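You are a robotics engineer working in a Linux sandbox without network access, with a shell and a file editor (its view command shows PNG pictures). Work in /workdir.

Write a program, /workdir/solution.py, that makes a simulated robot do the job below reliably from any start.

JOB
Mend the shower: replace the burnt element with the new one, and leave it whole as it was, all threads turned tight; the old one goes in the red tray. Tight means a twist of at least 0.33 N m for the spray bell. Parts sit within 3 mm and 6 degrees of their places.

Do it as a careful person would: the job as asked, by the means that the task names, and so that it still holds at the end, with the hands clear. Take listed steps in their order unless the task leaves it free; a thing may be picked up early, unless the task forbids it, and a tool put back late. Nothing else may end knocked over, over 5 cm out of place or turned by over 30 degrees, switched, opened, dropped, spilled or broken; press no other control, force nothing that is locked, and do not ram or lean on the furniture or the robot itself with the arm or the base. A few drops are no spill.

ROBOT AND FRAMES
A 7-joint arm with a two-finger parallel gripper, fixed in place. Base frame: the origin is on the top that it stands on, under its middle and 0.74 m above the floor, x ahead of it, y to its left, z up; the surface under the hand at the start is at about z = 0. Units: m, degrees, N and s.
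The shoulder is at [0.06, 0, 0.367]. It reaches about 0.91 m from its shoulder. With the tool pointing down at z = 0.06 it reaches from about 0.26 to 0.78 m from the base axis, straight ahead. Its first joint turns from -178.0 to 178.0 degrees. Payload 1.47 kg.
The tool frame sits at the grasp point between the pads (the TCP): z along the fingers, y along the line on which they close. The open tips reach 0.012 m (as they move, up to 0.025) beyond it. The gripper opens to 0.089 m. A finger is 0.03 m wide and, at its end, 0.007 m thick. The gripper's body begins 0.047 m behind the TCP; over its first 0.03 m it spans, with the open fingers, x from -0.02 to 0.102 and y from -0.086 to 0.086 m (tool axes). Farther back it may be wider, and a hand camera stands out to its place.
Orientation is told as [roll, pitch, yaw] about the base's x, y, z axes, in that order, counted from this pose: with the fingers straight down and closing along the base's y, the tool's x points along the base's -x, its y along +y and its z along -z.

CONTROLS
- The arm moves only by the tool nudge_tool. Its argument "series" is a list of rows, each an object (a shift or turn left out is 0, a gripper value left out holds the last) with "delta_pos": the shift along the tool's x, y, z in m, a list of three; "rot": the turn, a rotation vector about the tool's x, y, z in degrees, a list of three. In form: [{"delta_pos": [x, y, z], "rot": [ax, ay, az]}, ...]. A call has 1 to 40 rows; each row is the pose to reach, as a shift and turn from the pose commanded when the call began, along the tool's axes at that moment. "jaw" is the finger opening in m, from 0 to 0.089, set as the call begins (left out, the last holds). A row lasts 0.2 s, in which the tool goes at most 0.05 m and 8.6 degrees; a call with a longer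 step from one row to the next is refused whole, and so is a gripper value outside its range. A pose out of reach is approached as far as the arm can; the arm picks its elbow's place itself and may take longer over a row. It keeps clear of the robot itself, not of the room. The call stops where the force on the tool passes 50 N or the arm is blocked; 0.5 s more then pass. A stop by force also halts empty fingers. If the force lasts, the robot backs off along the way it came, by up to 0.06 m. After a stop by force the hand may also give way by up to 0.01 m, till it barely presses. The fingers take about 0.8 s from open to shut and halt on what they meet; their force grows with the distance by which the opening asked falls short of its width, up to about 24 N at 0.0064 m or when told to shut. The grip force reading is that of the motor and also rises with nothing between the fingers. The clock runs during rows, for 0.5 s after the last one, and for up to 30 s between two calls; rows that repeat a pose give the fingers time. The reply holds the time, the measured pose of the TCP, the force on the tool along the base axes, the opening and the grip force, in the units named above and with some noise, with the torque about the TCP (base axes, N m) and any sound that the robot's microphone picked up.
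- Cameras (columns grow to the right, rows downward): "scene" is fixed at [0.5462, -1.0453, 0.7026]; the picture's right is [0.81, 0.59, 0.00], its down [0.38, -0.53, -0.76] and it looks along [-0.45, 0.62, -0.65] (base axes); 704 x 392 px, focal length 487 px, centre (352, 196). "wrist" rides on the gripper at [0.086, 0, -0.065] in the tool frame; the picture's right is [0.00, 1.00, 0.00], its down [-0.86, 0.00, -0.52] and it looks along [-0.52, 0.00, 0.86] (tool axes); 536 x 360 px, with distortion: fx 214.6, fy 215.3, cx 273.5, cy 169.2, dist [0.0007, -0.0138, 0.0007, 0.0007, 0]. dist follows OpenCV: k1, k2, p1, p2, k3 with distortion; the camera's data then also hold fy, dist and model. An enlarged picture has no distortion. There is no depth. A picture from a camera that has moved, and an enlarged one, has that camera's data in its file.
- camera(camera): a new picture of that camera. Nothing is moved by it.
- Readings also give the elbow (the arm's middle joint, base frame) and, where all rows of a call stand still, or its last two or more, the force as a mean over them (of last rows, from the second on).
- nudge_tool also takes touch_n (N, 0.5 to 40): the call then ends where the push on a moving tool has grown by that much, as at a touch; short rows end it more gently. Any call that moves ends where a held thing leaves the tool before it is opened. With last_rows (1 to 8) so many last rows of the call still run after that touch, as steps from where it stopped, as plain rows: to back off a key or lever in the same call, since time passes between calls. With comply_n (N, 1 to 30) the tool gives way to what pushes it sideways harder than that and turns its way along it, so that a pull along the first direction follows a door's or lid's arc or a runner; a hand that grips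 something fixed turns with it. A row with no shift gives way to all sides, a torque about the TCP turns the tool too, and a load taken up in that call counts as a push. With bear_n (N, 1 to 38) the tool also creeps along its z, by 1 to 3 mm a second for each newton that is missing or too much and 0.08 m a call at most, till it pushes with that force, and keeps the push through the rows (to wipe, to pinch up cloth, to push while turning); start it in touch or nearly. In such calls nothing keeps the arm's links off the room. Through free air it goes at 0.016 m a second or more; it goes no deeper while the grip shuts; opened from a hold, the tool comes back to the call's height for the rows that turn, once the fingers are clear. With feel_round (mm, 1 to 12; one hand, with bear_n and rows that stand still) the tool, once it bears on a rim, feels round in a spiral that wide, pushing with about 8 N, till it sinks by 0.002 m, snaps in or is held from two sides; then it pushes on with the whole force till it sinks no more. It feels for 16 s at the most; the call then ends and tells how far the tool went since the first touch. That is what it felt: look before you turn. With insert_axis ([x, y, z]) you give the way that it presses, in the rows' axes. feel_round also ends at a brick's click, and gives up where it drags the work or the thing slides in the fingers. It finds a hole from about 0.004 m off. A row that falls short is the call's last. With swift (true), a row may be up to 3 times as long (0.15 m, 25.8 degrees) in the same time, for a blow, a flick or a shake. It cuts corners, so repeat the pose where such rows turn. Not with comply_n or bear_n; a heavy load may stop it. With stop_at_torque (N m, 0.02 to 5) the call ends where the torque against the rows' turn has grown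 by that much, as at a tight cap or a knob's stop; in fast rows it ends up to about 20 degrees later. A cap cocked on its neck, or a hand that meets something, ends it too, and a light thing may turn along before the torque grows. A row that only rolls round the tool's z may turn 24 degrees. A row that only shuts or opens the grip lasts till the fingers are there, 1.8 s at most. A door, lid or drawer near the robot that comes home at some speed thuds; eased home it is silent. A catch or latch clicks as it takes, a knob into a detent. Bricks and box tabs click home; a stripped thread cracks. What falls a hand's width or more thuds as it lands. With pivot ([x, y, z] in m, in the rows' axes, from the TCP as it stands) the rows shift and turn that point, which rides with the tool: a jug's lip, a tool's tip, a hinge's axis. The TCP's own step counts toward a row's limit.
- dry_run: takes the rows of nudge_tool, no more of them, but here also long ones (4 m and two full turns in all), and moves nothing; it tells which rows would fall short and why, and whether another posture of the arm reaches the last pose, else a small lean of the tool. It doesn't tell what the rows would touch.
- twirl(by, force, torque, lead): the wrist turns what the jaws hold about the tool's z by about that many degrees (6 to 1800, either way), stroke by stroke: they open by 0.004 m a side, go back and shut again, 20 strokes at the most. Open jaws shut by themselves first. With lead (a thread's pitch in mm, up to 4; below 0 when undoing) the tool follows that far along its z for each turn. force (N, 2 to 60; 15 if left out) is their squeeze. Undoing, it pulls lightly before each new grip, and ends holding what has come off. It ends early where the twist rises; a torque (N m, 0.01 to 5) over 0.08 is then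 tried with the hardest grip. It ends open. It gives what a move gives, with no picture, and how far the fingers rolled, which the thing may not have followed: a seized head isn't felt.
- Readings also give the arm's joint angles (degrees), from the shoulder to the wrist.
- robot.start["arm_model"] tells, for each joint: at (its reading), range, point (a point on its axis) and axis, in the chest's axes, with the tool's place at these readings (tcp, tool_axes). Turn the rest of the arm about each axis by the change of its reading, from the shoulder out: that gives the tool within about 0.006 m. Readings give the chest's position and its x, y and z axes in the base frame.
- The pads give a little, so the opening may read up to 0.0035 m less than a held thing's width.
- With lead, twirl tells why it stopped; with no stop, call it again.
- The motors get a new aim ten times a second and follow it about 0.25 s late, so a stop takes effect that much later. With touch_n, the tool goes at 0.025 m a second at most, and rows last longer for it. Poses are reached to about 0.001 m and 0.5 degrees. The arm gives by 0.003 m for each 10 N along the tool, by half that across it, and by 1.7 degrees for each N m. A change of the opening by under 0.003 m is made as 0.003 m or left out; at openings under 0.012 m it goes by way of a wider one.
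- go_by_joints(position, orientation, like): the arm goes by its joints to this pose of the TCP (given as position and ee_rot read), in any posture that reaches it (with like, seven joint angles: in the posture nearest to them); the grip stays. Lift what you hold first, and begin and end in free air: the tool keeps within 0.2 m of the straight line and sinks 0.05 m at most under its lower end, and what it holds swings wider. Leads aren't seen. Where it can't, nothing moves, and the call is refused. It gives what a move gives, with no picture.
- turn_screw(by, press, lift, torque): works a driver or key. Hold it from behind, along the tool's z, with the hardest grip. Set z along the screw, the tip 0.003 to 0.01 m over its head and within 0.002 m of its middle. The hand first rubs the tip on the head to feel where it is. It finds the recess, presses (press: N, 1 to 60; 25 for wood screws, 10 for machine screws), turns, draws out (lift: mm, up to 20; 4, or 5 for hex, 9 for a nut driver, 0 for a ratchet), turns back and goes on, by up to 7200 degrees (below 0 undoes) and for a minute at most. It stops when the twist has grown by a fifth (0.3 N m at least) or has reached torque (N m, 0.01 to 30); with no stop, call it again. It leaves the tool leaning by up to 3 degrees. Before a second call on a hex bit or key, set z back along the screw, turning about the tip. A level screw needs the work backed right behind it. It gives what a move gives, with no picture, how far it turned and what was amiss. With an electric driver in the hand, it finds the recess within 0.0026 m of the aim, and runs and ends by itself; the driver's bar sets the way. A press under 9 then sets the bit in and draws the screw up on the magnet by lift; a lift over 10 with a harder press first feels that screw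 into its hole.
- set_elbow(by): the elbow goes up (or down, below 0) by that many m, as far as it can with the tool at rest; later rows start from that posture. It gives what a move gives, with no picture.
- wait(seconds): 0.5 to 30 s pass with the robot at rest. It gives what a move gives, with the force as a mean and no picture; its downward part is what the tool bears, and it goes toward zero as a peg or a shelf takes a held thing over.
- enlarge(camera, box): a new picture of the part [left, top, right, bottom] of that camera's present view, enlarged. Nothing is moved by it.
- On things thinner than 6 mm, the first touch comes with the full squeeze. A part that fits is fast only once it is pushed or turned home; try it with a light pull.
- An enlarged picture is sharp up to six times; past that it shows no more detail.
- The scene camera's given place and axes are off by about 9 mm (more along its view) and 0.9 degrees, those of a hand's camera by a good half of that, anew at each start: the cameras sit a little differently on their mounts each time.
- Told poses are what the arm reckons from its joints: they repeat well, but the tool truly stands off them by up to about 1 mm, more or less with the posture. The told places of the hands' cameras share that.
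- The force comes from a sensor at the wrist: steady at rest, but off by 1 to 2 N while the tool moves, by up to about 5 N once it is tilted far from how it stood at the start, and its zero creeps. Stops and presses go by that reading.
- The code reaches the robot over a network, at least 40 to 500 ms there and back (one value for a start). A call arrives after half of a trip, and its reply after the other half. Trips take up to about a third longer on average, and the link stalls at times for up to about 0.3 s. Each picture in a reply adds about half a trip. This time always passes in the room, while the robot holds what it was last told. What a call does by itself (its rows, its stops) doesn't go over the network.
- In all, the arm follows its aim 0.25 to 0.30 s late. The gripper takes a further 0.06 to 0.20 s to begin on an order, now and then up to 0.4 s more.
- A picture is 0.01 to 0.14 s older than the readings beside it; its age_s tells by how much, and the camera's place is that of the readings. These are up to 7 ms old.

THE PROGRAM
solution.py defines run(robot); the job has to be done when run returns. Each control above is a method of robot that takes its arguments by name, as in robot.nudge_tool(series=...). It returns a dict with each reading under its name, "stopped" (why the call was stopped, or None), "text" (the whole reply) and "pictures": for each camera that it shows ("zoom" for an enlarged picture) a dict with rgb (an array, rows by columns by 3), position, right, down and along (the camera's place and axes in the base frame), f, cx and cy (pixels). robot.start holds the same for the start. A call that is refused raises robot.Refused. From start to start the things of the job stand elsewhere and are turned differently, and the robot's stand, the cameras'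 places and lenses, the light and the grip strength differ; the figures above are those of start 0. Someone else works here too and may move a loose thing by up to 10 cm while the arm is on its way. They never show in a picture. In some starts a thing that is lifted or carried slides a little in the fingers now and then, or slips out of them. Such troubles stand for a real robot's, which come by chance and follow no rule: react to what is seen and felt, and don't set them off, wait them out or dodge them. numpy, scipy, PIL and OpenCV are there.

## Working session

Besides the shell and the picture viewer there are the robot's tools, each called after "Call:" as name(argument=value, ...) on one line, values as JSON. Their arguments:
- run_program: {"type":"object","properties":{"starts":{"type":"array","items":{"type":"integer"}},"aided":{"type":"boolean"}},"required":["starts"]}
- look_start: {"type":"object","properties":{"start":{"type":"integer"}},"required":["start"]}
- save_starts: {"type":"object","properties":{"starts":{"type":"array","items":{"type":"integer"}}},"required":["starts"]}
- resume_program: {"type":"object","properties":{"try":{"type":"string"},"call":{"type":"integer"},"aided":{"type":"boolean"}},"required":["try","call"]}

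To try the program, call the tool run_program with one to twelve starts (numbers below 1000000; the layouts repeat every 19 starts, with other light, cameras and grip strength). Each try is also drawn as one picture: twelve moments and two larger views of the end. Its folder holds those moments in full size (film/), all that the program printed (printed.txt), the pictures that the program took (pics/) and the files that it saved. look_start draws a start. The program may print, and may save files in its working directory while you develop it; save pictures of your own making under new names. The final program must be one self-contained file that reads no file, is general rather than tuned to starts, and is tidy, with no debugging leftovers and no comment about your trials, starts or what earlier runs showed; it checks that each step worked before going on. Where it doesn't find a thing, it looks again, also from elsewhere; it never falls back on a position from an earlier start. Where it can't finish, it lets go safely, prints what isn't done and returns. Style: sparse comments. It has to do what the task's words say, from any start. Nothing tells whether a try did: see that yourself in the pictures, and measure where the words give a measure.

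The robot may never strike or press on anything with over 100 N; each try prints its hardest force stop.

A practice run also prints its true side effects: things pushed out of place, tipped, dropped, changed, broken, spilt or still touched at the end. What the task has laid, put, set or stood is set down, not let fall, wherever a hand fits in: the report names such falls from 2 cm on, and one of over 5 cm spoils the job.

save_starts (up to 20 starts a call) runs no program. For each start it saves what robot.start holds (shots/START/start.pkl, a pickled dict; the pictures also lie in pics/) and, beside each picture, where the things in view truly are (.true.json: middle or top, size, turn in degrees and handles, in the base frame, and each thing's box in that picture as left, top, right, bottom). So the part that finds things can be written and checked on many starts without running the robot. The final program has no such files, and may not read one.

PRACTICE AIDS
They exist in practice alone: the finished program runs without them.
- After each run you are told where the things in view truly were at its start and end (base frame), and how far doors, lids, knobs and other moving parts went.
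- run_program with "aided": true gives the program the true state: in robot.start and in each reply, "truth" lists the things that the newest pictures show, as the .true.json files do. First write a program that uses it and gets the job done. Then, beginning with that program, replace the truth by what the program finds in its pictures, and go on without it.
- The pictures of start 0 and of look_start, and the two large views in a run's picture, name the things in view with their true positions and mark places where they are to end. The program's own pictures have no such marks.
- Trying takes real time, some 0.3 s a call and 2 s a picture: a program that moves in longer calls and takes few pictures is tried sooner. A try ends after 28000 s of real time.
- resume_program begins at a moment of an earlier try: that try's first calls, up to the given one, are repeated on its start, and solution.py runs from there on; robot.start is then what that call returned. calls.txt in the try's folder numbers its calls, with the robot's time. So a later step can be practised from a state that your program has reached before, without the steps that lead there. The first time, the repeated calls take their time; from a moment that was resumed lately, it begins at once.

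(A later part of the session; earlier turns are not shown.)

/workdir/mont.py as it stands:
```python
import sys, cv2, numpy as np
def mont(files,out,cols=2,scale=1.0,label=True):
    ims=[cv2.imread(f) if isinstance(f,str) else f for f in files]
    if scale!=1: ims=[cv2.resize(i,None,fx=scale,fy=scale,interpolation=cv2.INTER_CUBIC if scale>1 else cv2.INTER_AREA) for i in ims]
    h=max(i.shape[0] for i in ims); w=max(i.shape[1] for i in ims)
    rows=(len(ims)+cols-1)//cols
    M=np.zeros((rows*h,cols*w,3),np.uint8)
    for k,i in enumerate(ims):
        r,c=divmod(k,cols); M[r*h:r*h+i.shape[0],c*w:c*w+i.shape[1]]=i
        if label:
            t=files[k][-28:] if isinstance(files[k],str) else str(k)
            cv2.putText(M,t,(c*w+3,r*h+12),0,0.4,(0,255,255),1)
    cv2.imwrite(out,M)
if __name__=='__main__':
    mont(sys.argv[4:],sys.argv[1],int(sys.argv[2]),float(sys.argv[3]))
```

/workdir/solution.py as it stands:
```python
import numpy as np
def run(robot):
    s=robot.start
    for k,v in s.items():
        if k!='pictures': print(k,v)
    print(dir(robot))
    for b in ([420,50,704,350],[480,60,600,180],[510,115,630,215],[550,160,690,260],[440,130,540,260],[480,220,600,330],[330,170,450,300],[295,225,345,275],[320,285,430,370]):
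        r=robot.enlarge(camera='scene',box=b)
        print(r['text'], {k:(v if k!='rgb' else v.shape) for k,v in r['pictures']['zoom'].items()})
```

View /workdir/v/a.png

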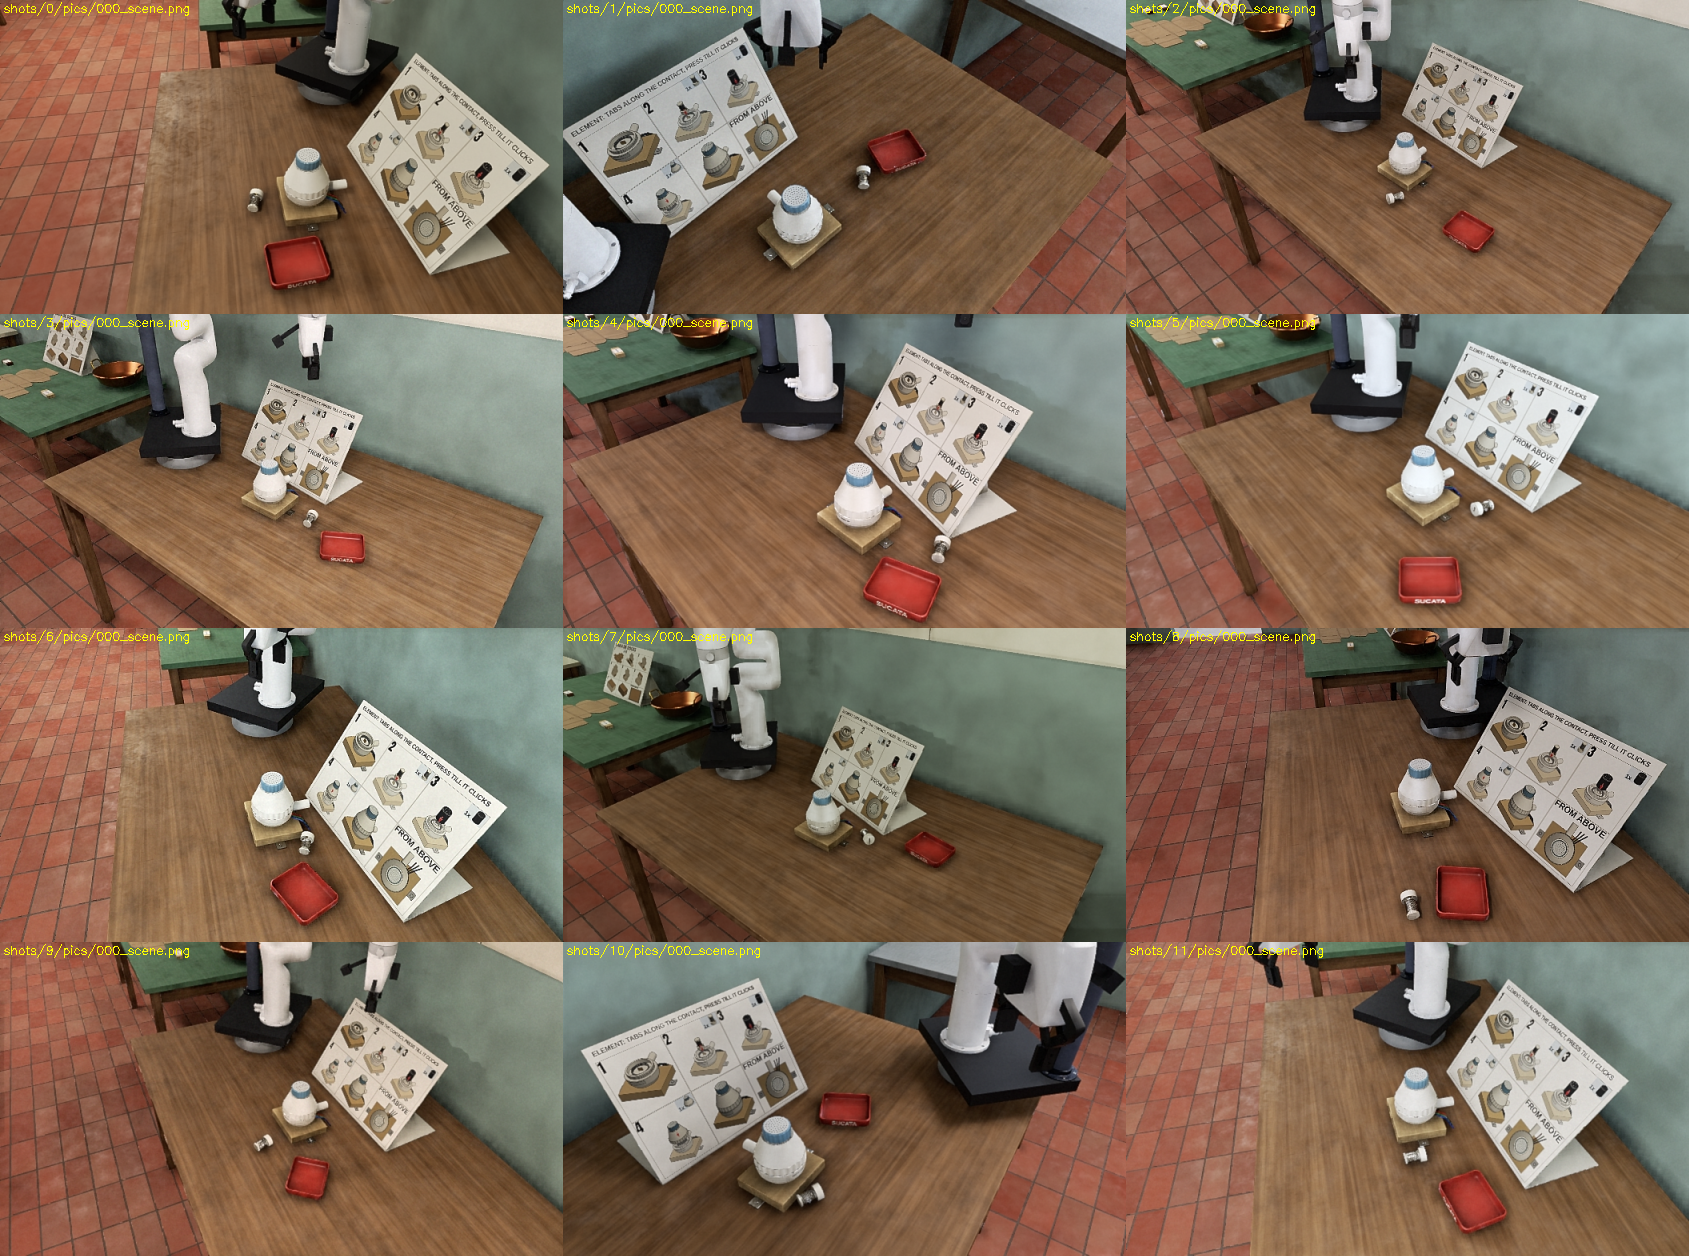

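View /workdir/v/b.png

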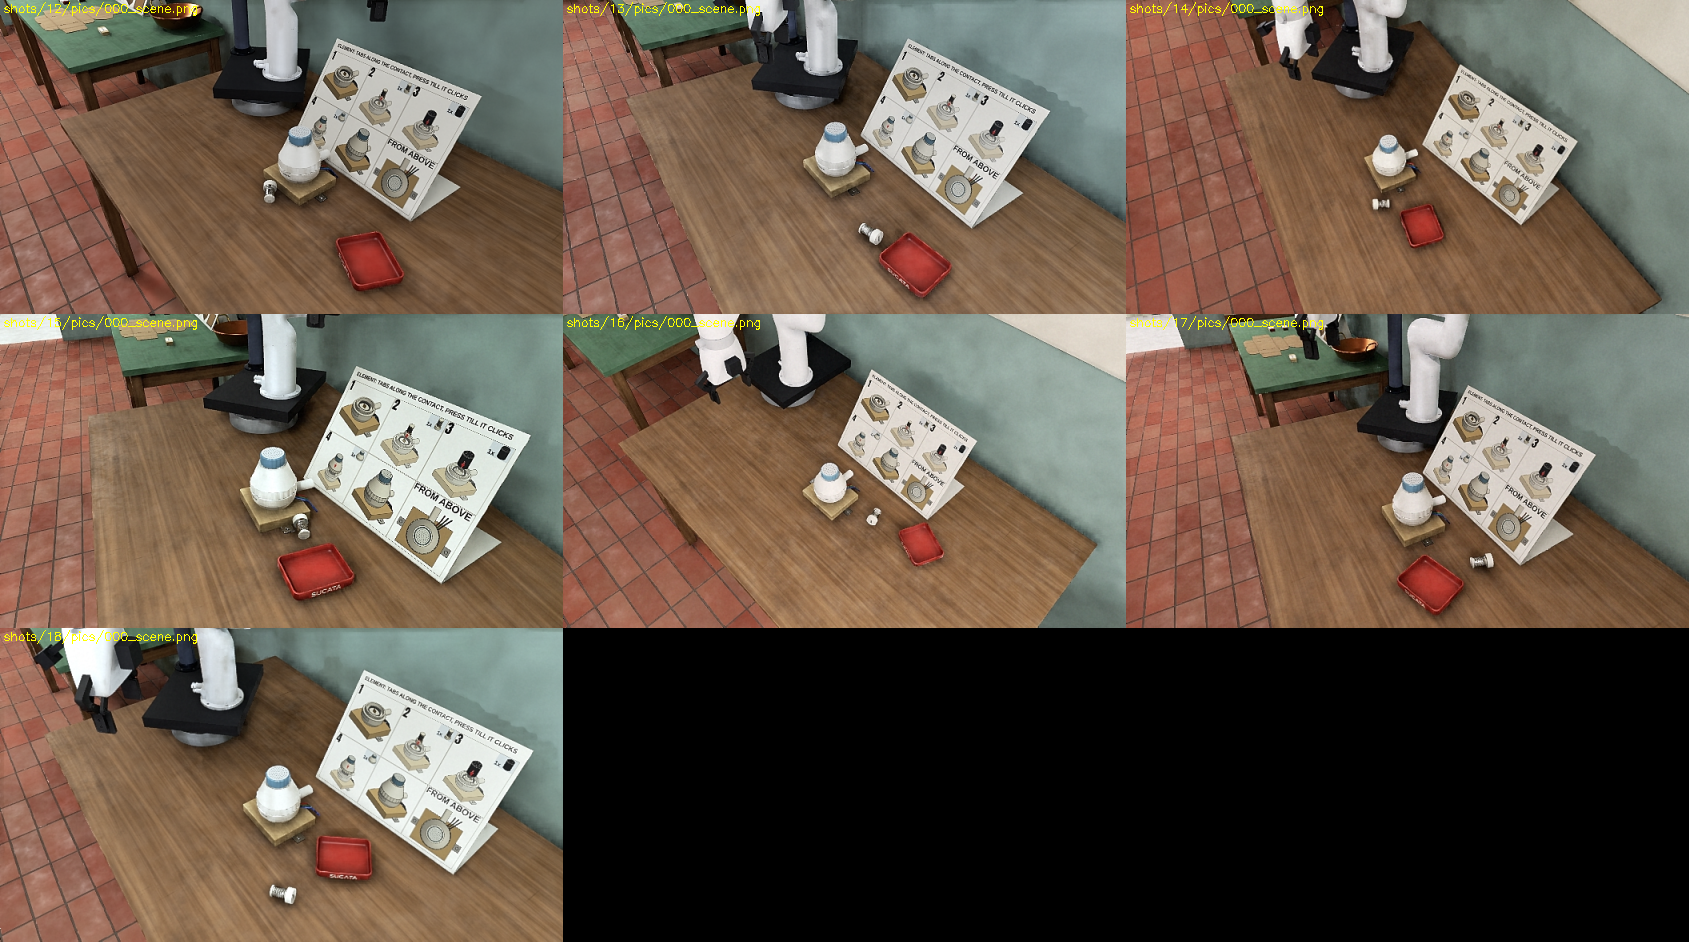

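```bash
cd /workdir; cat > base.py <<'E'
import numpy as np, cv2
from scipy.spatial.transform import Rotation as Rot
R0=np.diag([-1.,1,-1])
def unit(v):
    v=np.asarray(v,float); return v/np.linalg.norm(v)
def rz(a): return Rot.from_euler('z',a,degrees=True).as_matrix()
def rv(ax,a): return Rot.from_rotvec(unit(ax)*np.radians(a)).as_matrix()
def down(yaw): return rz(yaw)@R0
def wrap(a,p=360): return (a+p/2)%p-p/2
class Arm:
    def __init__(s,robot):
        s.robot=robot; s.take(robot.start); s.truth={}
        s.tr(robot.start)
    def tr(s,r):
        for t in r.get('truth',[]) or []: s.truth[t['name']]=t
    def take(s,r):
        s.r=r; s.p=np.array(r['position'],float)
        s.R=Rot.from_euler('xyz',r['ee_rot'],degrees=True).as_matrix()@R0
        s.q=np.array(r['joint angles'])
        return r
    def log(s,tag,r):
        t=r['text'].split('\n')
        skip=('elbow','chest','time','position','ee_rot','wrist_force','torque','opening','gripper_force','joint angles')
        print(tag,'t',r['time'],'p',r['position'],r['ee_rot'],'F',r['wrist_force'],'T',r['torque'],'o',r['opening'],r['gripper_force'],'j7',r['joint angles'][6],'stop',r['stopped'],[x for x in t if not x.startswith(skip)],list(r.get('pictures',{})))
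    def call(s,name,**k):
        r=getattr(s.robot,name)(**k); s.take(r); s.tr(r); s.log(name,r); return r
    def move(s,p=None,R=None,step=0.04,turn=8,hold=0,**k):
        p=s.p if p is None else np.asarray(p,float); R=s.R if R is None else R
        d=s.R.T@(p-s.p); w=Rot.from_matrix(s.R.T@R).as_rotvec(degrees=True)
        n=max(1,int(np.ceil(max(np.linalg.norm(d)/step,np.linalg.norm(w)/turn))))
        rows=[dict(delta_pos=(d*i/n).tolist(),rot=(w*i/n).tolist()) for i in range(1,n+1)]
        rows+=[rows[-1]]*hold
        return s.call('nudge_tool',series=rows,**k)
    def rel(s,d=(0,0,0),w=(0,0,0),n=1,hold=0,**k):
        d=np.array(d,float); w=np.array(w,float)
        rows=[dict(delta_pos=(d*i/n).tolist(),rot=(w*i/n).tolist()) for i in range(1,n+1)]
        rows+=[rows[-1]]*hold
        return s.call('nudge_tool',series=rows,**k)
    def jaw(s,o): return s.rel(jaw=o)
    def joints(s,p,R,like=None):
        e=Rot.from_matrix(R@R0).as_euler('xyz',degrees=True)
        k=dict(position=list(map(float,p)),orientation=e.tolist())
        if like is not None: k['like']=list(map(float,like))
        return s.call('go_by_joints',**k)
    def cam(s,name):
        r=s.robot.camera(camera=name); s.tr(r); return r['pictures'][name]
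    def zoom(s,name,P,size,pic):
        u,dist=project(pic,P),np.linalg.norm(np.array(P)-pic['position'])
        h=size/2*pic['f']/dist; H,W=pic['rgb'].shape[:2]
        w=h*W/H
        b=[u[0]-w,u[1]-h,u[0]+w,u[1]+h]
        b=[int(max(0,b[0])),int(max(0,b[1])),int(min(W,b[2])),int(min(H,b[3]))]
        r=s.robot.enlarge(camera=name,box=b); s.tr(r); return r['pictures']['zoom']
def project(pic,P):
    d=np.asarray(P,float)-pic['position']; z=d@pic['along']
    return np.stack([pic['cx']+pic['f']*(d@pic['right'])/z,pic['cy']+pic.get('fy',pic['f'])*(d@pic['down'])/z],-1)
E
cat > exp.py <<'E'
def run(robot):
    a=Arm(robot)
    B=np.array(a.truth['spray bell']['centre']); E=np.array(a.truth['new element']['centre'])
    az=np.degrees(np.arctan2(B[1],B[0]))
    a.move([B[0],B[1],0.25],down(az+90))
    print(a.r['text'])
    w=a.cam('wrist'); a.zoom('wrist',B,0.13,w)
    a.move([B[0],B[1],0.19])
    w=a.cam('wrist'); a.zoom('wrist',B+[0,0,.03],0.09,w)
    a.move([B[0],B[1],0.137],step=0.015,touch_n=5)
    a.jaw(0)
    r=a.call('twirl',by=-720,force=40,lead=-3)
    print(r['text'])
    w=a.cam('scene'); a.zoom('scene',B,0.2,w)
    print(a.truth)
E
cat base.py exp.py > solution.py
```

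```text
(no output)
```

Call:
run_program(starts=[0], aided=true)

```text
start 0: the program ran to its end; ended at 72 s after 11 calls; force stops 0; side effects: none; picture: runs/003_start0/film.png
truly, at the start (base frame, m): new element middle [0.128, -0.567, 0.015], turned -64.0 degrees; spray bell middle [0.219, -0.488, 0.105], turned -45.0 degrees; scrap tray top [0.301, -0.647, 0.004], turned 48.0 degrees
truly, at the end (base frame, m): new element middle [0.128, -0.567, 0.015], turned -64.0 degrees; spray bell middle [0.219, -0.488, 0.111], turned -55.0 degrees; scrap tray top [0.301, -0.647, 0.004], turned 48.0 degrees; red tray middle [0.301, -0.647, 0.011], turned 48.0 degrees; shower leaflet middle [0.427, -0.304, 0.133], turned -38.0 degrees
4 stop None ["joints allow a turn about the tool's z of: [90.0, -300.0]"] []
time: 2.6
position: [0.2174, -0.4882, 0.2504]
ee_rot: [0.0, -0.2, 24.0]
wrist_force: [-0.1, 0.2, 0.4]
torque: [-0.04, -0.01, -0.01]
opening: 0.0888
gripper_force: 0.1
joint angles: [-85.3, 13.2, 13.9, 114.0, -3.7, 53.2, 86.4]
elbow: [0.082, -0.115, 0.6411]
joints allow a turn about the tool's z of: [90.0, -300.0]
chest position: [-0.0, 0.0, 0.367]
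chest axes: [[1.0, 0.0, 0.0], [0.0, 1.0, 0.0], [0.0, 0.0, 1.0]]
nudge_tool t 4.8 p [0.2202, -0.4881, 0.1893] [0.0, -0.2, 24.0] F [0.1, 0.0, 0.2] T [-0.01, 0.02, 0.0] o 0.0888 0.0 j7 89.1 stop None ["joints allow a turn about the tool's z of: [90.0, -300.0]"] []
nudge_tool t 7.9 p [0.2183, -0.4881, 0.137] [0.0, -0.2, 24.0] F [0.0, -0.1, 0.5] T [0.02, 0.01, 0.0] o 0.0888 0.2 j7 90.4 stop None ["joints allow a turn about the tool's z of: [130.0, -300.0]"] []
nudge_tool t 9.9 p [0.2183, -0.4877, 0.1374] [0.1, -0.2, 24.0] F [-0.2, 0.3, 0.3] T [0.0, -0.01, 0.01] o 0.0662 23.7 j7 90.3 stop None ['mean force: [-0.29, 0.43, 0.56]', "joints allow a turn about the tool's z of: [130.0, -300.0]"] []
twirl t 71.8 p [0.2176, -0.4854, 0.153] [1.4, 0.5, -156.1] F [-0.5, 0.0, 0.1] T [0.01, -0.08, -0.01] o 0.0825 0.1 j7 -88.8 stop None ['mean force: [-0.31, -0.06, 0.16]', 'fingers rolled: -720.0', 'strokes: 6'] []
time: 71.8
position: [0.2176, -0.4854, 0.153]
ee_rot: [1.4, 0.5, -156.1]
wrist_force: [-0.5, 0.0, 0.1]
mean force: [-0.31, -0.06, 0.16]
torque: [0.01, -0.08, -0.01]
opening: 0.0825
gripper_force: 0.1
joint angles: [-90.2, 22.7, 18.4, 120.3, -10.5, 37.1, -88.8]
elbow: [0.0761, -0.1589, 0.618]
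chest position: [-0.0, 0.0, 0.367]
chest axes: [[1.0, 0.0, 0.0], [0.0, 1.0, 0.0], [0.0, 0.0, 1.0]]
fingers rolled: -720.0
strokes: 6
{'new element': {'name': 'new element', 'centre': [0.128, -0.567, 0.015], 'size': [0.032, 0.032, 0.048], 'yaw': -64.0, 'tilt': 95, 'foot_top_z': [-0.003, 0.033]}, 'spray bell': {'name': 'spray bell', 'centre': [0.219, -0.488, 0.111], 'size': [0.101, 0.101, 0.086], 'yaw': -55.0, 'tilt': 0, 'foot_top_z': [0.068, 0.154]}, 'scrap tray': {'name': 'scrap tray', 'top': [0.301, -0.647, 0.004], 'size': [0.114, 0.094], 'yaw': 48.0}, 'red tray': {'name': 'red tray', 'centre': [0.301, -0.647, 0.011], 'size': [0.12, 0.1, 0.022], 'yaw': 48.0, 'tilt': 0, 'foot_top_z': [0.0, 0.022]}, 'shower leaflet': {'name': 'shower leaflet', 'centre': [0.427, -0.304, 0.133], 'size': [0.42, 0.193, 0.265], 'yaw': -38.0, 'tilt': 0, 'foot_top_z': [0.0, 0.265]}}
```

```bash
cd /workdir; ls runs/003_start0/pics; python3 mont.py v/a.png 2 1 runs/003_start0/pics/00[1-9]_*.png
```

```text
000_scene.json
000_scene.png
000_wrist.json
000_wrist.png
002_wrist.json
002_wrist.png
003_zoom.json
003_zoom.png
005_wrist.json
005_wrist.png
006_zoom.json
006_zoom.png
012_scene.json
012_scene.png
013_zoom.json
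013_zoom.png
```

View /workdir/v/a.png

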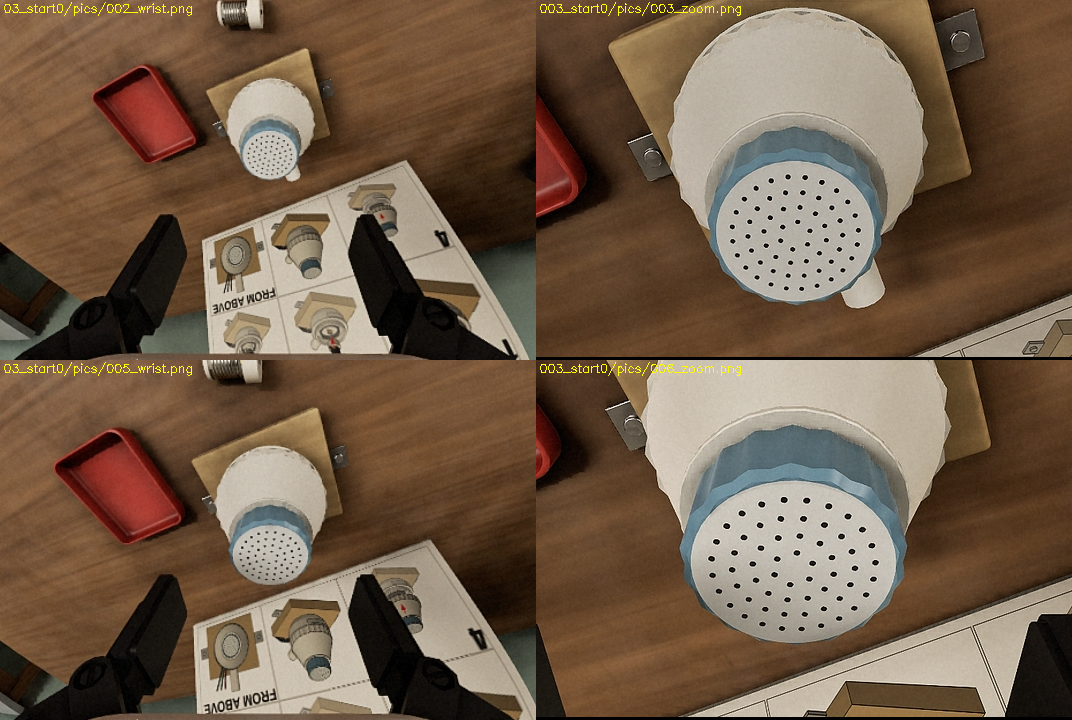

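View /workdir/runs/003_start0/film.png

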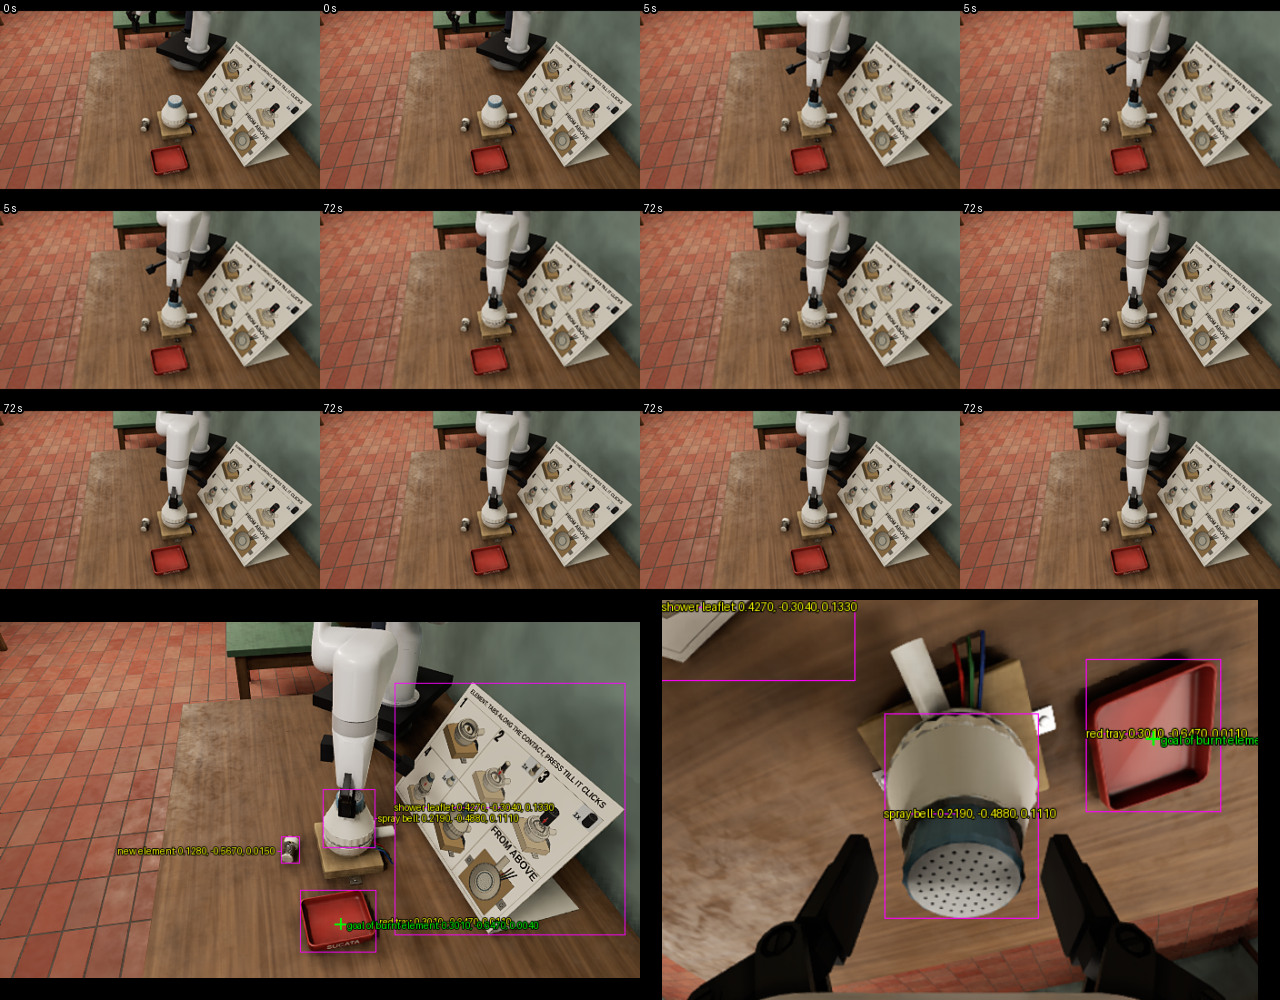

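```bash
cd /workdir; cat > exp.py <<'E'
def run(robot):
    a=Arm(robot)
    B=np.array(a.truth['spray bell']['centre']); E=np.array(a.truth['new element']['centre'])
    az=np.degrees(np.arctan2(B[1],B[0]))
    a.move([B[0],B[1],0.22],down(az+90))
    a.move([B[0],B[1],0.152],step=0.02,hold=2)
    a.move([B[0],B[1],0.152],hold=2)
    a.jaw(0)
    w=a.cam('scene'); a.zoom('scene',B+[0,0,.03],0.12,w)
    w=a.cam('wrist')
    r=a.call('twirl',by=-1800,force=24,lead=-3)
    w=a.cam('scene'); a.zoom('scene',B,0.2,w)
    print(a.truth['spray bell'])
    if r['gripper_force']>5:
        a.move(a.p+[0,0,0.1],step=0.01,touch_n=8)
        w=a.cam('scene'); a.zoom('scene',B,0.15,w)
        w=a.cam('wrist')
    for t in a.truth.values(): print(t)
E
cat base.py exp.py > solution.py
```

```text
(no output)
```

Call:
run_program(starts=[0], aided=true)

```text
start 0: the program ran to its end; ended at 85 s after 10 calls; force stops 0; side effects: none; picture: runs/004_start0/film.png
truly, at the start (base frame, m): new element middle [0.128, -0.567, 0.015], turned -64.0 degrees; spray bell middle [0.219, -0.488, 0.105], turned -45.0 degrees; scrap tray top [0.301, -0.647, 0.004], turned 48.0 degrees
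truly, at the end (base frame, m): new element middle [0.128, -0.567, 0.015], turned -64.0 degrees; spray bell middle [0.219, -0.488, 0.114], turned -123.0 degrees; scrap tray top [0.301, -0.647, 0.004], turned 48.0 degrees; red tray middle [0.301, -0.647, 0.011], turned 48.0 degrees; shower leaflet middle [0.427, -0.304, 0.133], turned -38.0 degrees
nudge_tool t 2.8 p [0.2177, -0.4881, 0.2205] [-0.2, -0.2, 24.2] F [-0.2, 0.2, 0.0] T [-0.03, -0.03, -0.01] o 0.0888 0.1 j7 86.9 stop None ["joints allow a turn about the tool's z of: [90.0, -300.0]"] []
nudge_tool t 5.5 p [0.2192, -0.4875, 0.1517] [-0.2, -0.2, 24.2] F [0.1, 0.0, 0.3] T [0.02, 0.03, 0.0] o 0.0888 0.0 j7 89.7 stop None ['mean force: [-0.08, -0.11, 0.11]', "joints allow a turn about the tool's z of: [130.0, -300.0]"] []
nudge_tool t 6.8 p [0.2191, -0.4889, 0.1519] [-0.2, -0.2, 24.2] F [-0.3, 0.2, 0.2] T [-0.02, -0.04, 0.0] o 0.0888 0.0 j7 89.7 stop None ['mean force: [-0.03, -0.05, 0.05]', "joints allow a turn about the tool's z of: [130.0, -300.0]"] []
nudge_tool t 8.8 p [0.2184, -0.4877, 0.1518] [0.1, -0.2, 24.2] F [-1.4, 2.5, 1.5] T [-0.02, -0.01, 0.03] o 0.0529 23.6 j7 89.6 stop None ['mean force: [-0.96, 1.78, 1.09]', "joints allow a turn about the tool's z of: [130.0, -300.0]"] []
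twirl t 84.1 p [0.2185, -0.4879, 0.1615] [0.0, 0.1, -54.9] F [-0.3, -0.1, 0.1] T [0.01, -0.05, 0.0] o 0.0659 0.1 j7 -175.2 stop None ['mean force: [-0.43, -0.21, 0.18]', 'fingers rolled: -1001.0', 'strokes: 7'] []
{'name': 'spray bell', 'centre': [0.219, -0.488, 0.114], 'size': [0.101, 0.101, 0.086], 'yaw': -123.0, 'tilt': 0, 'foot_top_z': [0.071, 0.157]}
{'name': 'new element', 'centre': [0.128, -0.567, 0.015], 'size': [0.032, 0.032, 0.048], 'yaw': -64.0, 'tilt': 95, 'foot_top_z': [-0.003, 0.033]}
{'name': 'spray bell', 'centre': [0.219, -0.488, 0.114], 'size': [0.101, 0.101, 0.086], 'yaw': -123.0, 'tilt': 0, 'foot_top_z': [0.071, 0.157]}
{'name': 'scrap tray', 'top': [0.301, -0.647, 0.004], 'size': [0.114, 0.094], 'yaw': 48.0}
{'name': 'red tray', 'centre': [0.301, -0.647, 0.011], 'size': [0.12, 0.1, 0.022], 'yaw': 48.0, 'tilt': 0, 'foot_top_z': [0.0, 0.022]}
{'name': 'shower leaflet', 'centre': [0.427, -0.304, 0.133], 'size': [0.42, 0.193, 0.265], 'yaw': -38.0, 'tilt': 0, 'foot_top_z': [0.0, 0.265]}
```

```bash
cd /workdir; d=$(ls -d runs/* | tail -1); cat $d/calls.txt; python3 mont.py v/a.png 2 1 $(ls $d/pics/*.png | grep -v 000_ | grep -v scene)
```

```text
1 2.8 s nudge_tool
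2 5.5 s nudge_tool
3 6.8 s nudge_tool
4 8.8 s nudge_tool
5 8.9 s camera
6 9.0 s enlarge
7 9.2 s camera
8 84.1 s twirl
9 84.2 s camera
10 84.4 s enlarge
```

View /workdir/v/a.png

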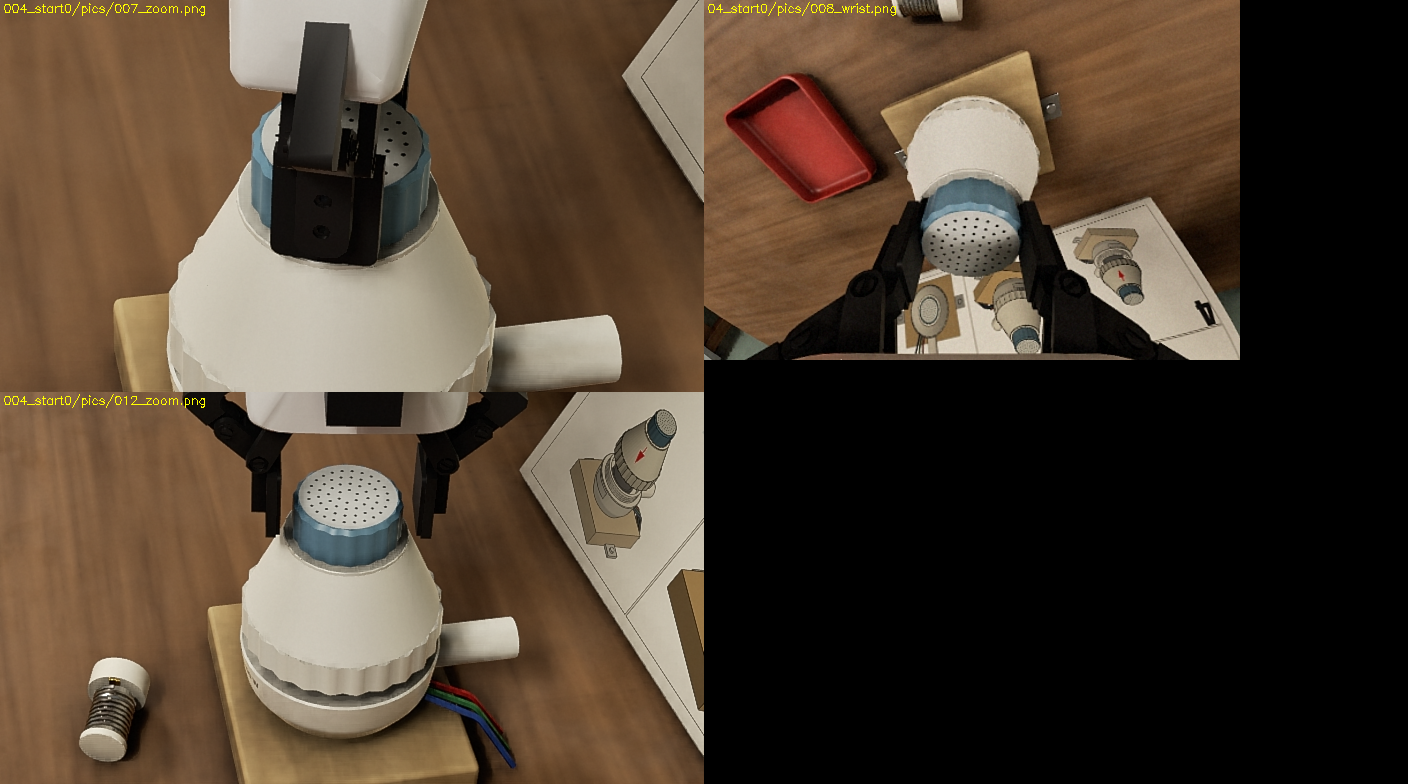

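```bash
cd /workdir; cat > exp.py <<'E'
def run(robot):
    r=robot.wait(seconds=0.5); robot.start.update(r)
    a=Arm(robot)
    B=np.array([0.219,-0.488,0.105])
    a.rel(w=[0,0,300],n=13)
    a.move([0.2185,-0.4879,0.163],hold=2)
    a.jaw(0)
    for i in range(5):
        a.rel(d=[0,0,-0.003/6],w=[0,0,-60],n=3,hold=2)
        r=a.rel(d=[0,0,-0.004],n=2,hold=2)
        if abs(r['wrist_force'][2])<4: break
        a.rel(d=[0,0,0.004],n=1,hold=2)
    else: return
    a.move(a.p+[0,0,0.09],step=0.01,touch_n=8)
    w=a.cam('scene'); a.zoom('scene',B,0.15,w)
    for t in a.truth.values(): print(t)
    P=[0.08,-0.42]
    a.move(P+[a.p[2]],down(0))
    a.move(P+[0.11])
    a.move(P+[0.08],step=0.004,touch_n=3)
    a.jaw(0.089)
    a.move(P+[0.22])
    a.move([B[0],B[1],0.19],down(20))
    w=a.cam('scene'); a.zoom('scene',B,0.12,w)
    w=a.cam('wrist'); a.zoom('wrist',B,0.1,w)
    for t in a.truth.values(): print(t)
E
sed -i 's/s.robot=robot; s.take(robot.start); s.truth={}/s.robot=robot; s.truth={}; s.take(robot.start if "position" in robot.start else robot.wait(seconds=0.5))/' base.py
cat > show.sh <<'E'
#!/bin/bash
d=$(ls -d runs/* | tail -1); python3 mont.py v/a.png ${1:-2} ${2:-1} $(ls $d/pics/*.png | grep -v 000_ | grep -E "${3:-zoom}")
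E
chmod +x show.sh
cat base.py exp.py > solution.py
```

```text
(no output)
```

Call:
resume_program(try="004_start0", call=8, aided=true)

```text
start 0: the program ran to its end; ended at 118 s after 22 calls; force stops 0; side effects: none; picture: runs/005_start0/film.png
truly, at the start (base frame, m): new element middle [0.128, -0.567, 0.015], turned -64.0 degrees; spray bell middle [0.219, -0.488, 0.105], turned -45.0 degrees; scrap tray top [0.301, -0.647, 0.004], turned 48.0 degrees
truly, at the end (base frame, m): heating chamber cover middle [0.219, -0.488, 0.09], turned -45.0 degrees; new element middle [0.128, -0.567, 0.015], turned -64.0 degrees; spray bell middle [0.081, -0.42, 0.043], turned -127.0 degrees; scrap tray top [0.301, -0.647, 0.004], turned 48.0 degrees; red tray middle [0.301, -0.647, 0.011], turned 48.0 degrees; shower leaflet middle [0.427, -0.304, 0.133], turned -38.0 degrees
'heating chamber cover', 'centre': [0.219, -0.488, 0.09], 'size': [0.046, 0.046, 0.056], 'yaw': -45.0, 'tilt': 0, 'foot_top_z': [0.062, 0.118]}
nudge_tool t 109.2 p [0.0796, -0.4202, 0.2574] [-0.1, 0.0, 0.0] F [-0.4, 0.1, -0.4] T [0.0, -0.07, 0.0] o 0.0525 23.1 j7 92.8 stop None ["joints allow a turn about the tool's z of: [80.0, -270.0]"] []
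nudge_tool t 110.7 p [0.0807, -0.42, 0.1104] [-0.1, 0.0, 0.1] F [-0.4, -0.1, -0.6] T [0.02, -0.07, -0.02] o 0.0525 23.1 j7 94.8 stop None ["joints allow a turn about the tool's z of: [130.0, -310.0]"] []
nudge_tool t 112.7 p [0.0804, -0.42, 0.0925] [-0.1, 0.1, 0.1] F [-0.4, -0.1, 0.4] T [0.06, -0.09, -0.02] o 0.0525 23.6 j7 94.9 stop stopped in row 7: the force on the tool changed by as much as was asked; the commanded pose now lies on the row's line, as far along as the tool got ["joints allow a turn about the tool's z of: [130.0, -310.0]", "stopped in row 7: the force on the tool changed by as much as was asked; the commanded pose now lies on the row's line, as far along as the tool got"] []
nudge_tool t 114.2 p [0.0804, -0.4201, 0.0924] [-0.1, 0.1, 0.1] F [-0.3, -0.2, 0.0] T [0.04, -0.06, -0.01] o 0.0888 0.0 j7 94.9 stop None ['mean force: [-0.33, -0.2, 0.06]', "joints allow a turn about the tool's z of: [130.0, -310.0]"] []
nudge_tool t 115.8 p [0.0796, -0.4192, 0.2202] [-0.1, 0.0, 0.1] F [-0.5, 0.0, -0.3] T [0.01, -0.07, 0.0] o 0.0888 0.1 j7 92.6 stop None ["joints allow a turn about the tool's z of: [80.0, -260.0]"] []
nudge_tool t 117.3 p [0.2192, -0.4893, 0.1896] [0.2, 0.0, 19.7] F [-0.4, -0.1, 0.0] T [0.01, -0.08, 0.01] o 0.0888 0.1 j7 92.0 stop None ["joints allow a turn about the tool's z of: [90.0, -300.0]"] []
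{'name': 'new element', 'centre': [0.128, -0.567, 0.015], 'size': [0.032, 0.032, 0.048], 'yaw': -64.0, 'tilt': 95, 'foot_top_z': [-0.003, 0.033]}
{'name': 'spray bell', 'centre': [0.081, -0.42, 0.043], 'size': [0.101, 0.101, 0.086], 'yaw': -127.0, 'tilt': 0, 'foot_top_z': [0.0, 0.086]}
{'name': 'scrap tray', 'top': [0.301, -0.647, 0.004], 'size': [0.114, 0.094], 'yaw': 48.0}
{'name': 'red tray', 'centre': [0.301, -0.647, 0.011], 'size': [0.12, 0.1, 0.022], 'yaw': 48.0, 'tilt': 0, 'foot_top_z': [0.0, 0.022]}
{'name': 'shower leaflet', 'centre': [0.427, -0.304, 0.133], 'size': [0.42, 0.193, 0.265], 'yaw': -38.0, 'tilt': 0, 'foot_top_z': [0.0, 0.265]}
{'name': 'heating chamber cover', 'centre': [0.219, -0.488, 0.09], 'size': [0.046, 0.046, 0.056], 'yaw': -45.0, 'tilt': 0, 'foot_top_z': [0.062, 0.118]}
```

```bash
cd /workdir; cut -c1-170 runs/005_start0/printed.txt | head -12; ./show.sh 2 1 "zoom|wrist"; sed -i "s/skip=('elbow'/skip=('joints allow','stopped in','elbow'/; s/'stop',r\['stopped'\]/'stop',(r['stopped'] or '')[:60]/; s/,list(r.get('pictures',{})))/)/" base.py
```

```text
nudge_tool t 88.5 p [0.2179, -0.4882, 0.1619] [0.2, 0.0, 4.9] F [-0.5, 0.1, 0.0] T [-0.02, -0.06, 0.0] o 0.0659 0.1 j7 100.4 stop None ["joints allow a turn about the too
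nudge_tool t 89.8 p [0.2188, -0.4872, 0.1627] [0.3, 0.0, 5.2] F [-0.3, -0.1, 0.2] T [0.01, -0.05, 0.01] o 0.0659 0.0 j7 100.4 stop None ['mean force: [-0.25, 0.02, 0.2]',
nudge_tool t 91.6 p [0.2189, -0.4875, 0.1628] [0.2, 0.0, 5.3] F [-0.4, -0.1, 0.3] T [0.0, -0.06, 0.01] o 0.0525 24.1 j7 100.3 stop None ['mean force: [-0.27, -0.17, 0.27]
nudge_tool t 93.2 p [0.2186, -0.4872, 0.1635] [0.1, -0.1, 65.2] F [-1.5, 2.2, 1.5] T [0.01, -0.05, -0.09] o 0.0525 24.1 j7 44.7 stop None ['mean force: [-1.41, 1.89, 1.5]
nudge_tool t 94.7 p [0.2186, -0.4872, 0.1636] [0.1, -0.2, 65.2] F [-1.5, 0.2, -9.9] T [-0.03, -0.05, 0.05] o 0.0525 23.4 j7 44.6 stop None ['mean force: [-1.31, -0.58, -9
nudge_tool t 96.0 p [0.2186, -0.4873, 0.1635] [0.2, -0.2, 65.2] F [-3.8, 5.5, -0.1] T [0.09, -0.09, 0.04] o 0.0525 24.1 j7 44.6 stop None ['mean force: [-3.62, 5.65, 0.05
nudge_tool t 98.5 p [0.2184, -0.4875, 0.1642] [0.0, 0.0, 125.2] F [0.0, -0.4, 2.1] T [-0.02, -0.19, 0.01] o 0.0525 23.6 j7 -11.3 stop None ['mean force: [0.54, -0.41, 1.1
nudge_tool t 100.8 p [0.2187, -0.4876, 0.1675] [0.1, -0.2, 125.2] F [-0.2, -0.1, -0.6] T [0.02, -0.05, 0.0] o 0.0525 23.3 j7 -11.2 stop None ['mean force: [-0.29, -0.02, 
nudge_tool t 105.0 p [0.2185, -0.4872, 0.2583] [0.1, -0.2, 125.2] F [-0.5, -0.1, -0.7] T [0.02, -0.08, -0.02] o 0.0525 23.8 j7 -14.1 stop None ["joints allow a turn about
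{'name': 'new element', 'centre': [0.128, -0.567, 0.015], 'size': [0.032, 0.032, 0.048], 'yaw': -64.0, 'tilt': 95, 'foot_top_z': [-0.003, 0.033]}
{'name': 'spray bell', 'centre': [0.22, -0.487, 0.209], 'size': [0.101, 0.101, 0.086], 'yaw': -2.0, 'tilt': 1, 'foot_top_z': [0.165, 0.253]}
{'name': 'scrap tray', 'top': [0.301, -0.647, 0.004], 'size': [0.114, 0.094], 'yaw': 48.0}
```

View /workdir/v/a.png

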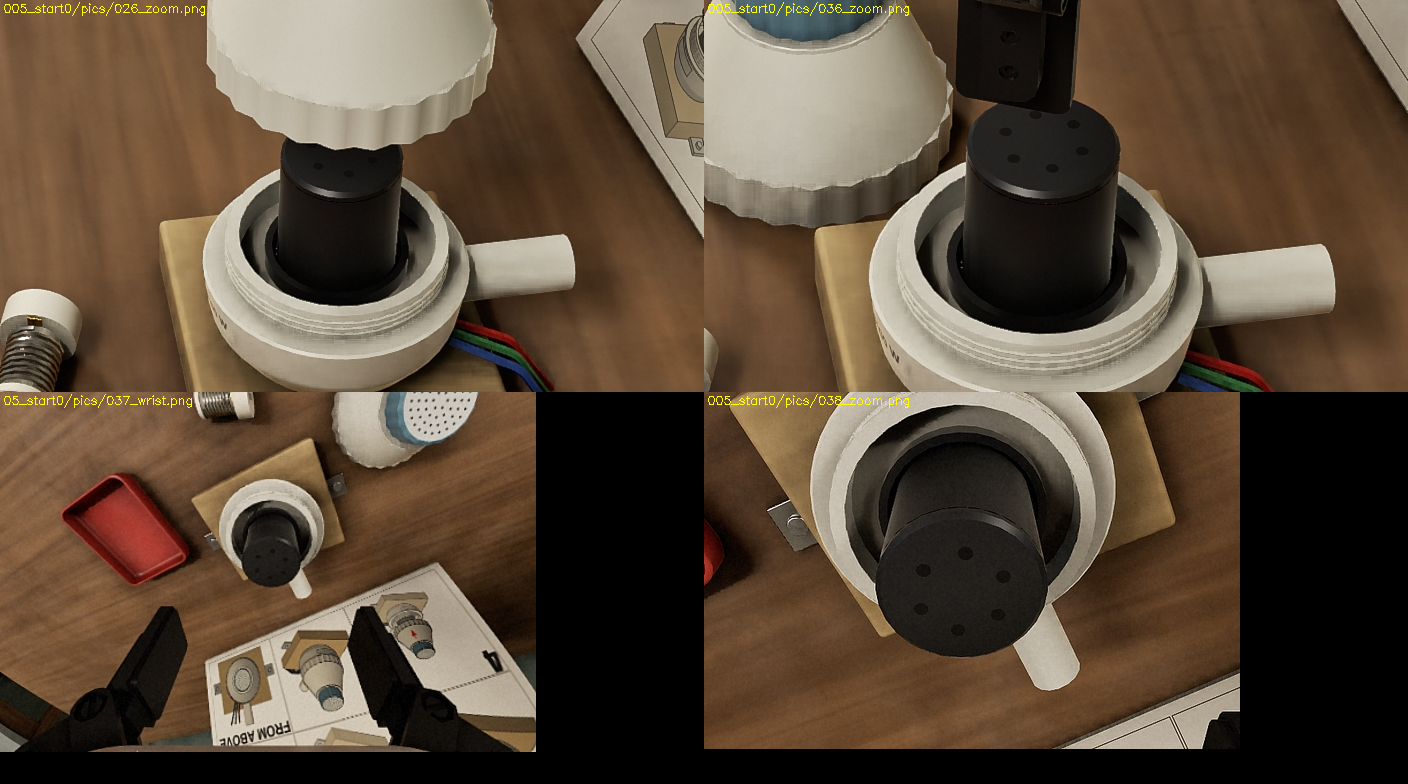

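```bash
cd /workdir; cat > exp.py <<'E'
def run(robot):
    a=Arm(robot)
    B=np.array([0.219,-0.488,0.09])
    a.move([0.2188,-0.4878,0.115],step=0.02,hold=2)
    a.move([0.2188,-0.4878,0.115],hold=2)
    a.jaw(0)
    z0=a.p[2]
    for i in range(12):
        r=a.rel(d=[0,0,-0.0015],n=1,hold=2)
        if r['wrist_force'][2]<-30: return
    a.move(a.p+[0,0,0.07],step=0.01,touch_n=8)
    w=a.cam('scene'); a.zoom('scene',B,0.15,w)
    print(a.truth['heating chamber cover'])
    P=[0.19,-0.62]
    a.move(P+[a.p[2]],down(20))
    a.move(P+[0.07])
    a.move(P+[0.04],step=0.004,touch_n=3)
    a.jaw(0.07)
    a.move(P+[0.18])
    a.move([B[0],B[1],0.16],down(20))
    w=a.cam('scene'); a.zoom('scene',B,0.09,w)
    w=a.cam('wrist'); a.zoom('wrist',B,0.08,w)
    a.move([B[0],B[1],0.14],down(110))
    w=a.cam('wrist'); a.zoom('wrist',B,0.08,w)
    for t in a.truth.values(): print(t)
E
cat base.py exp.py > solution.py; tail -1 runs/005_start0/calls.txt
```

```text
30 117.9 s enlarge
```

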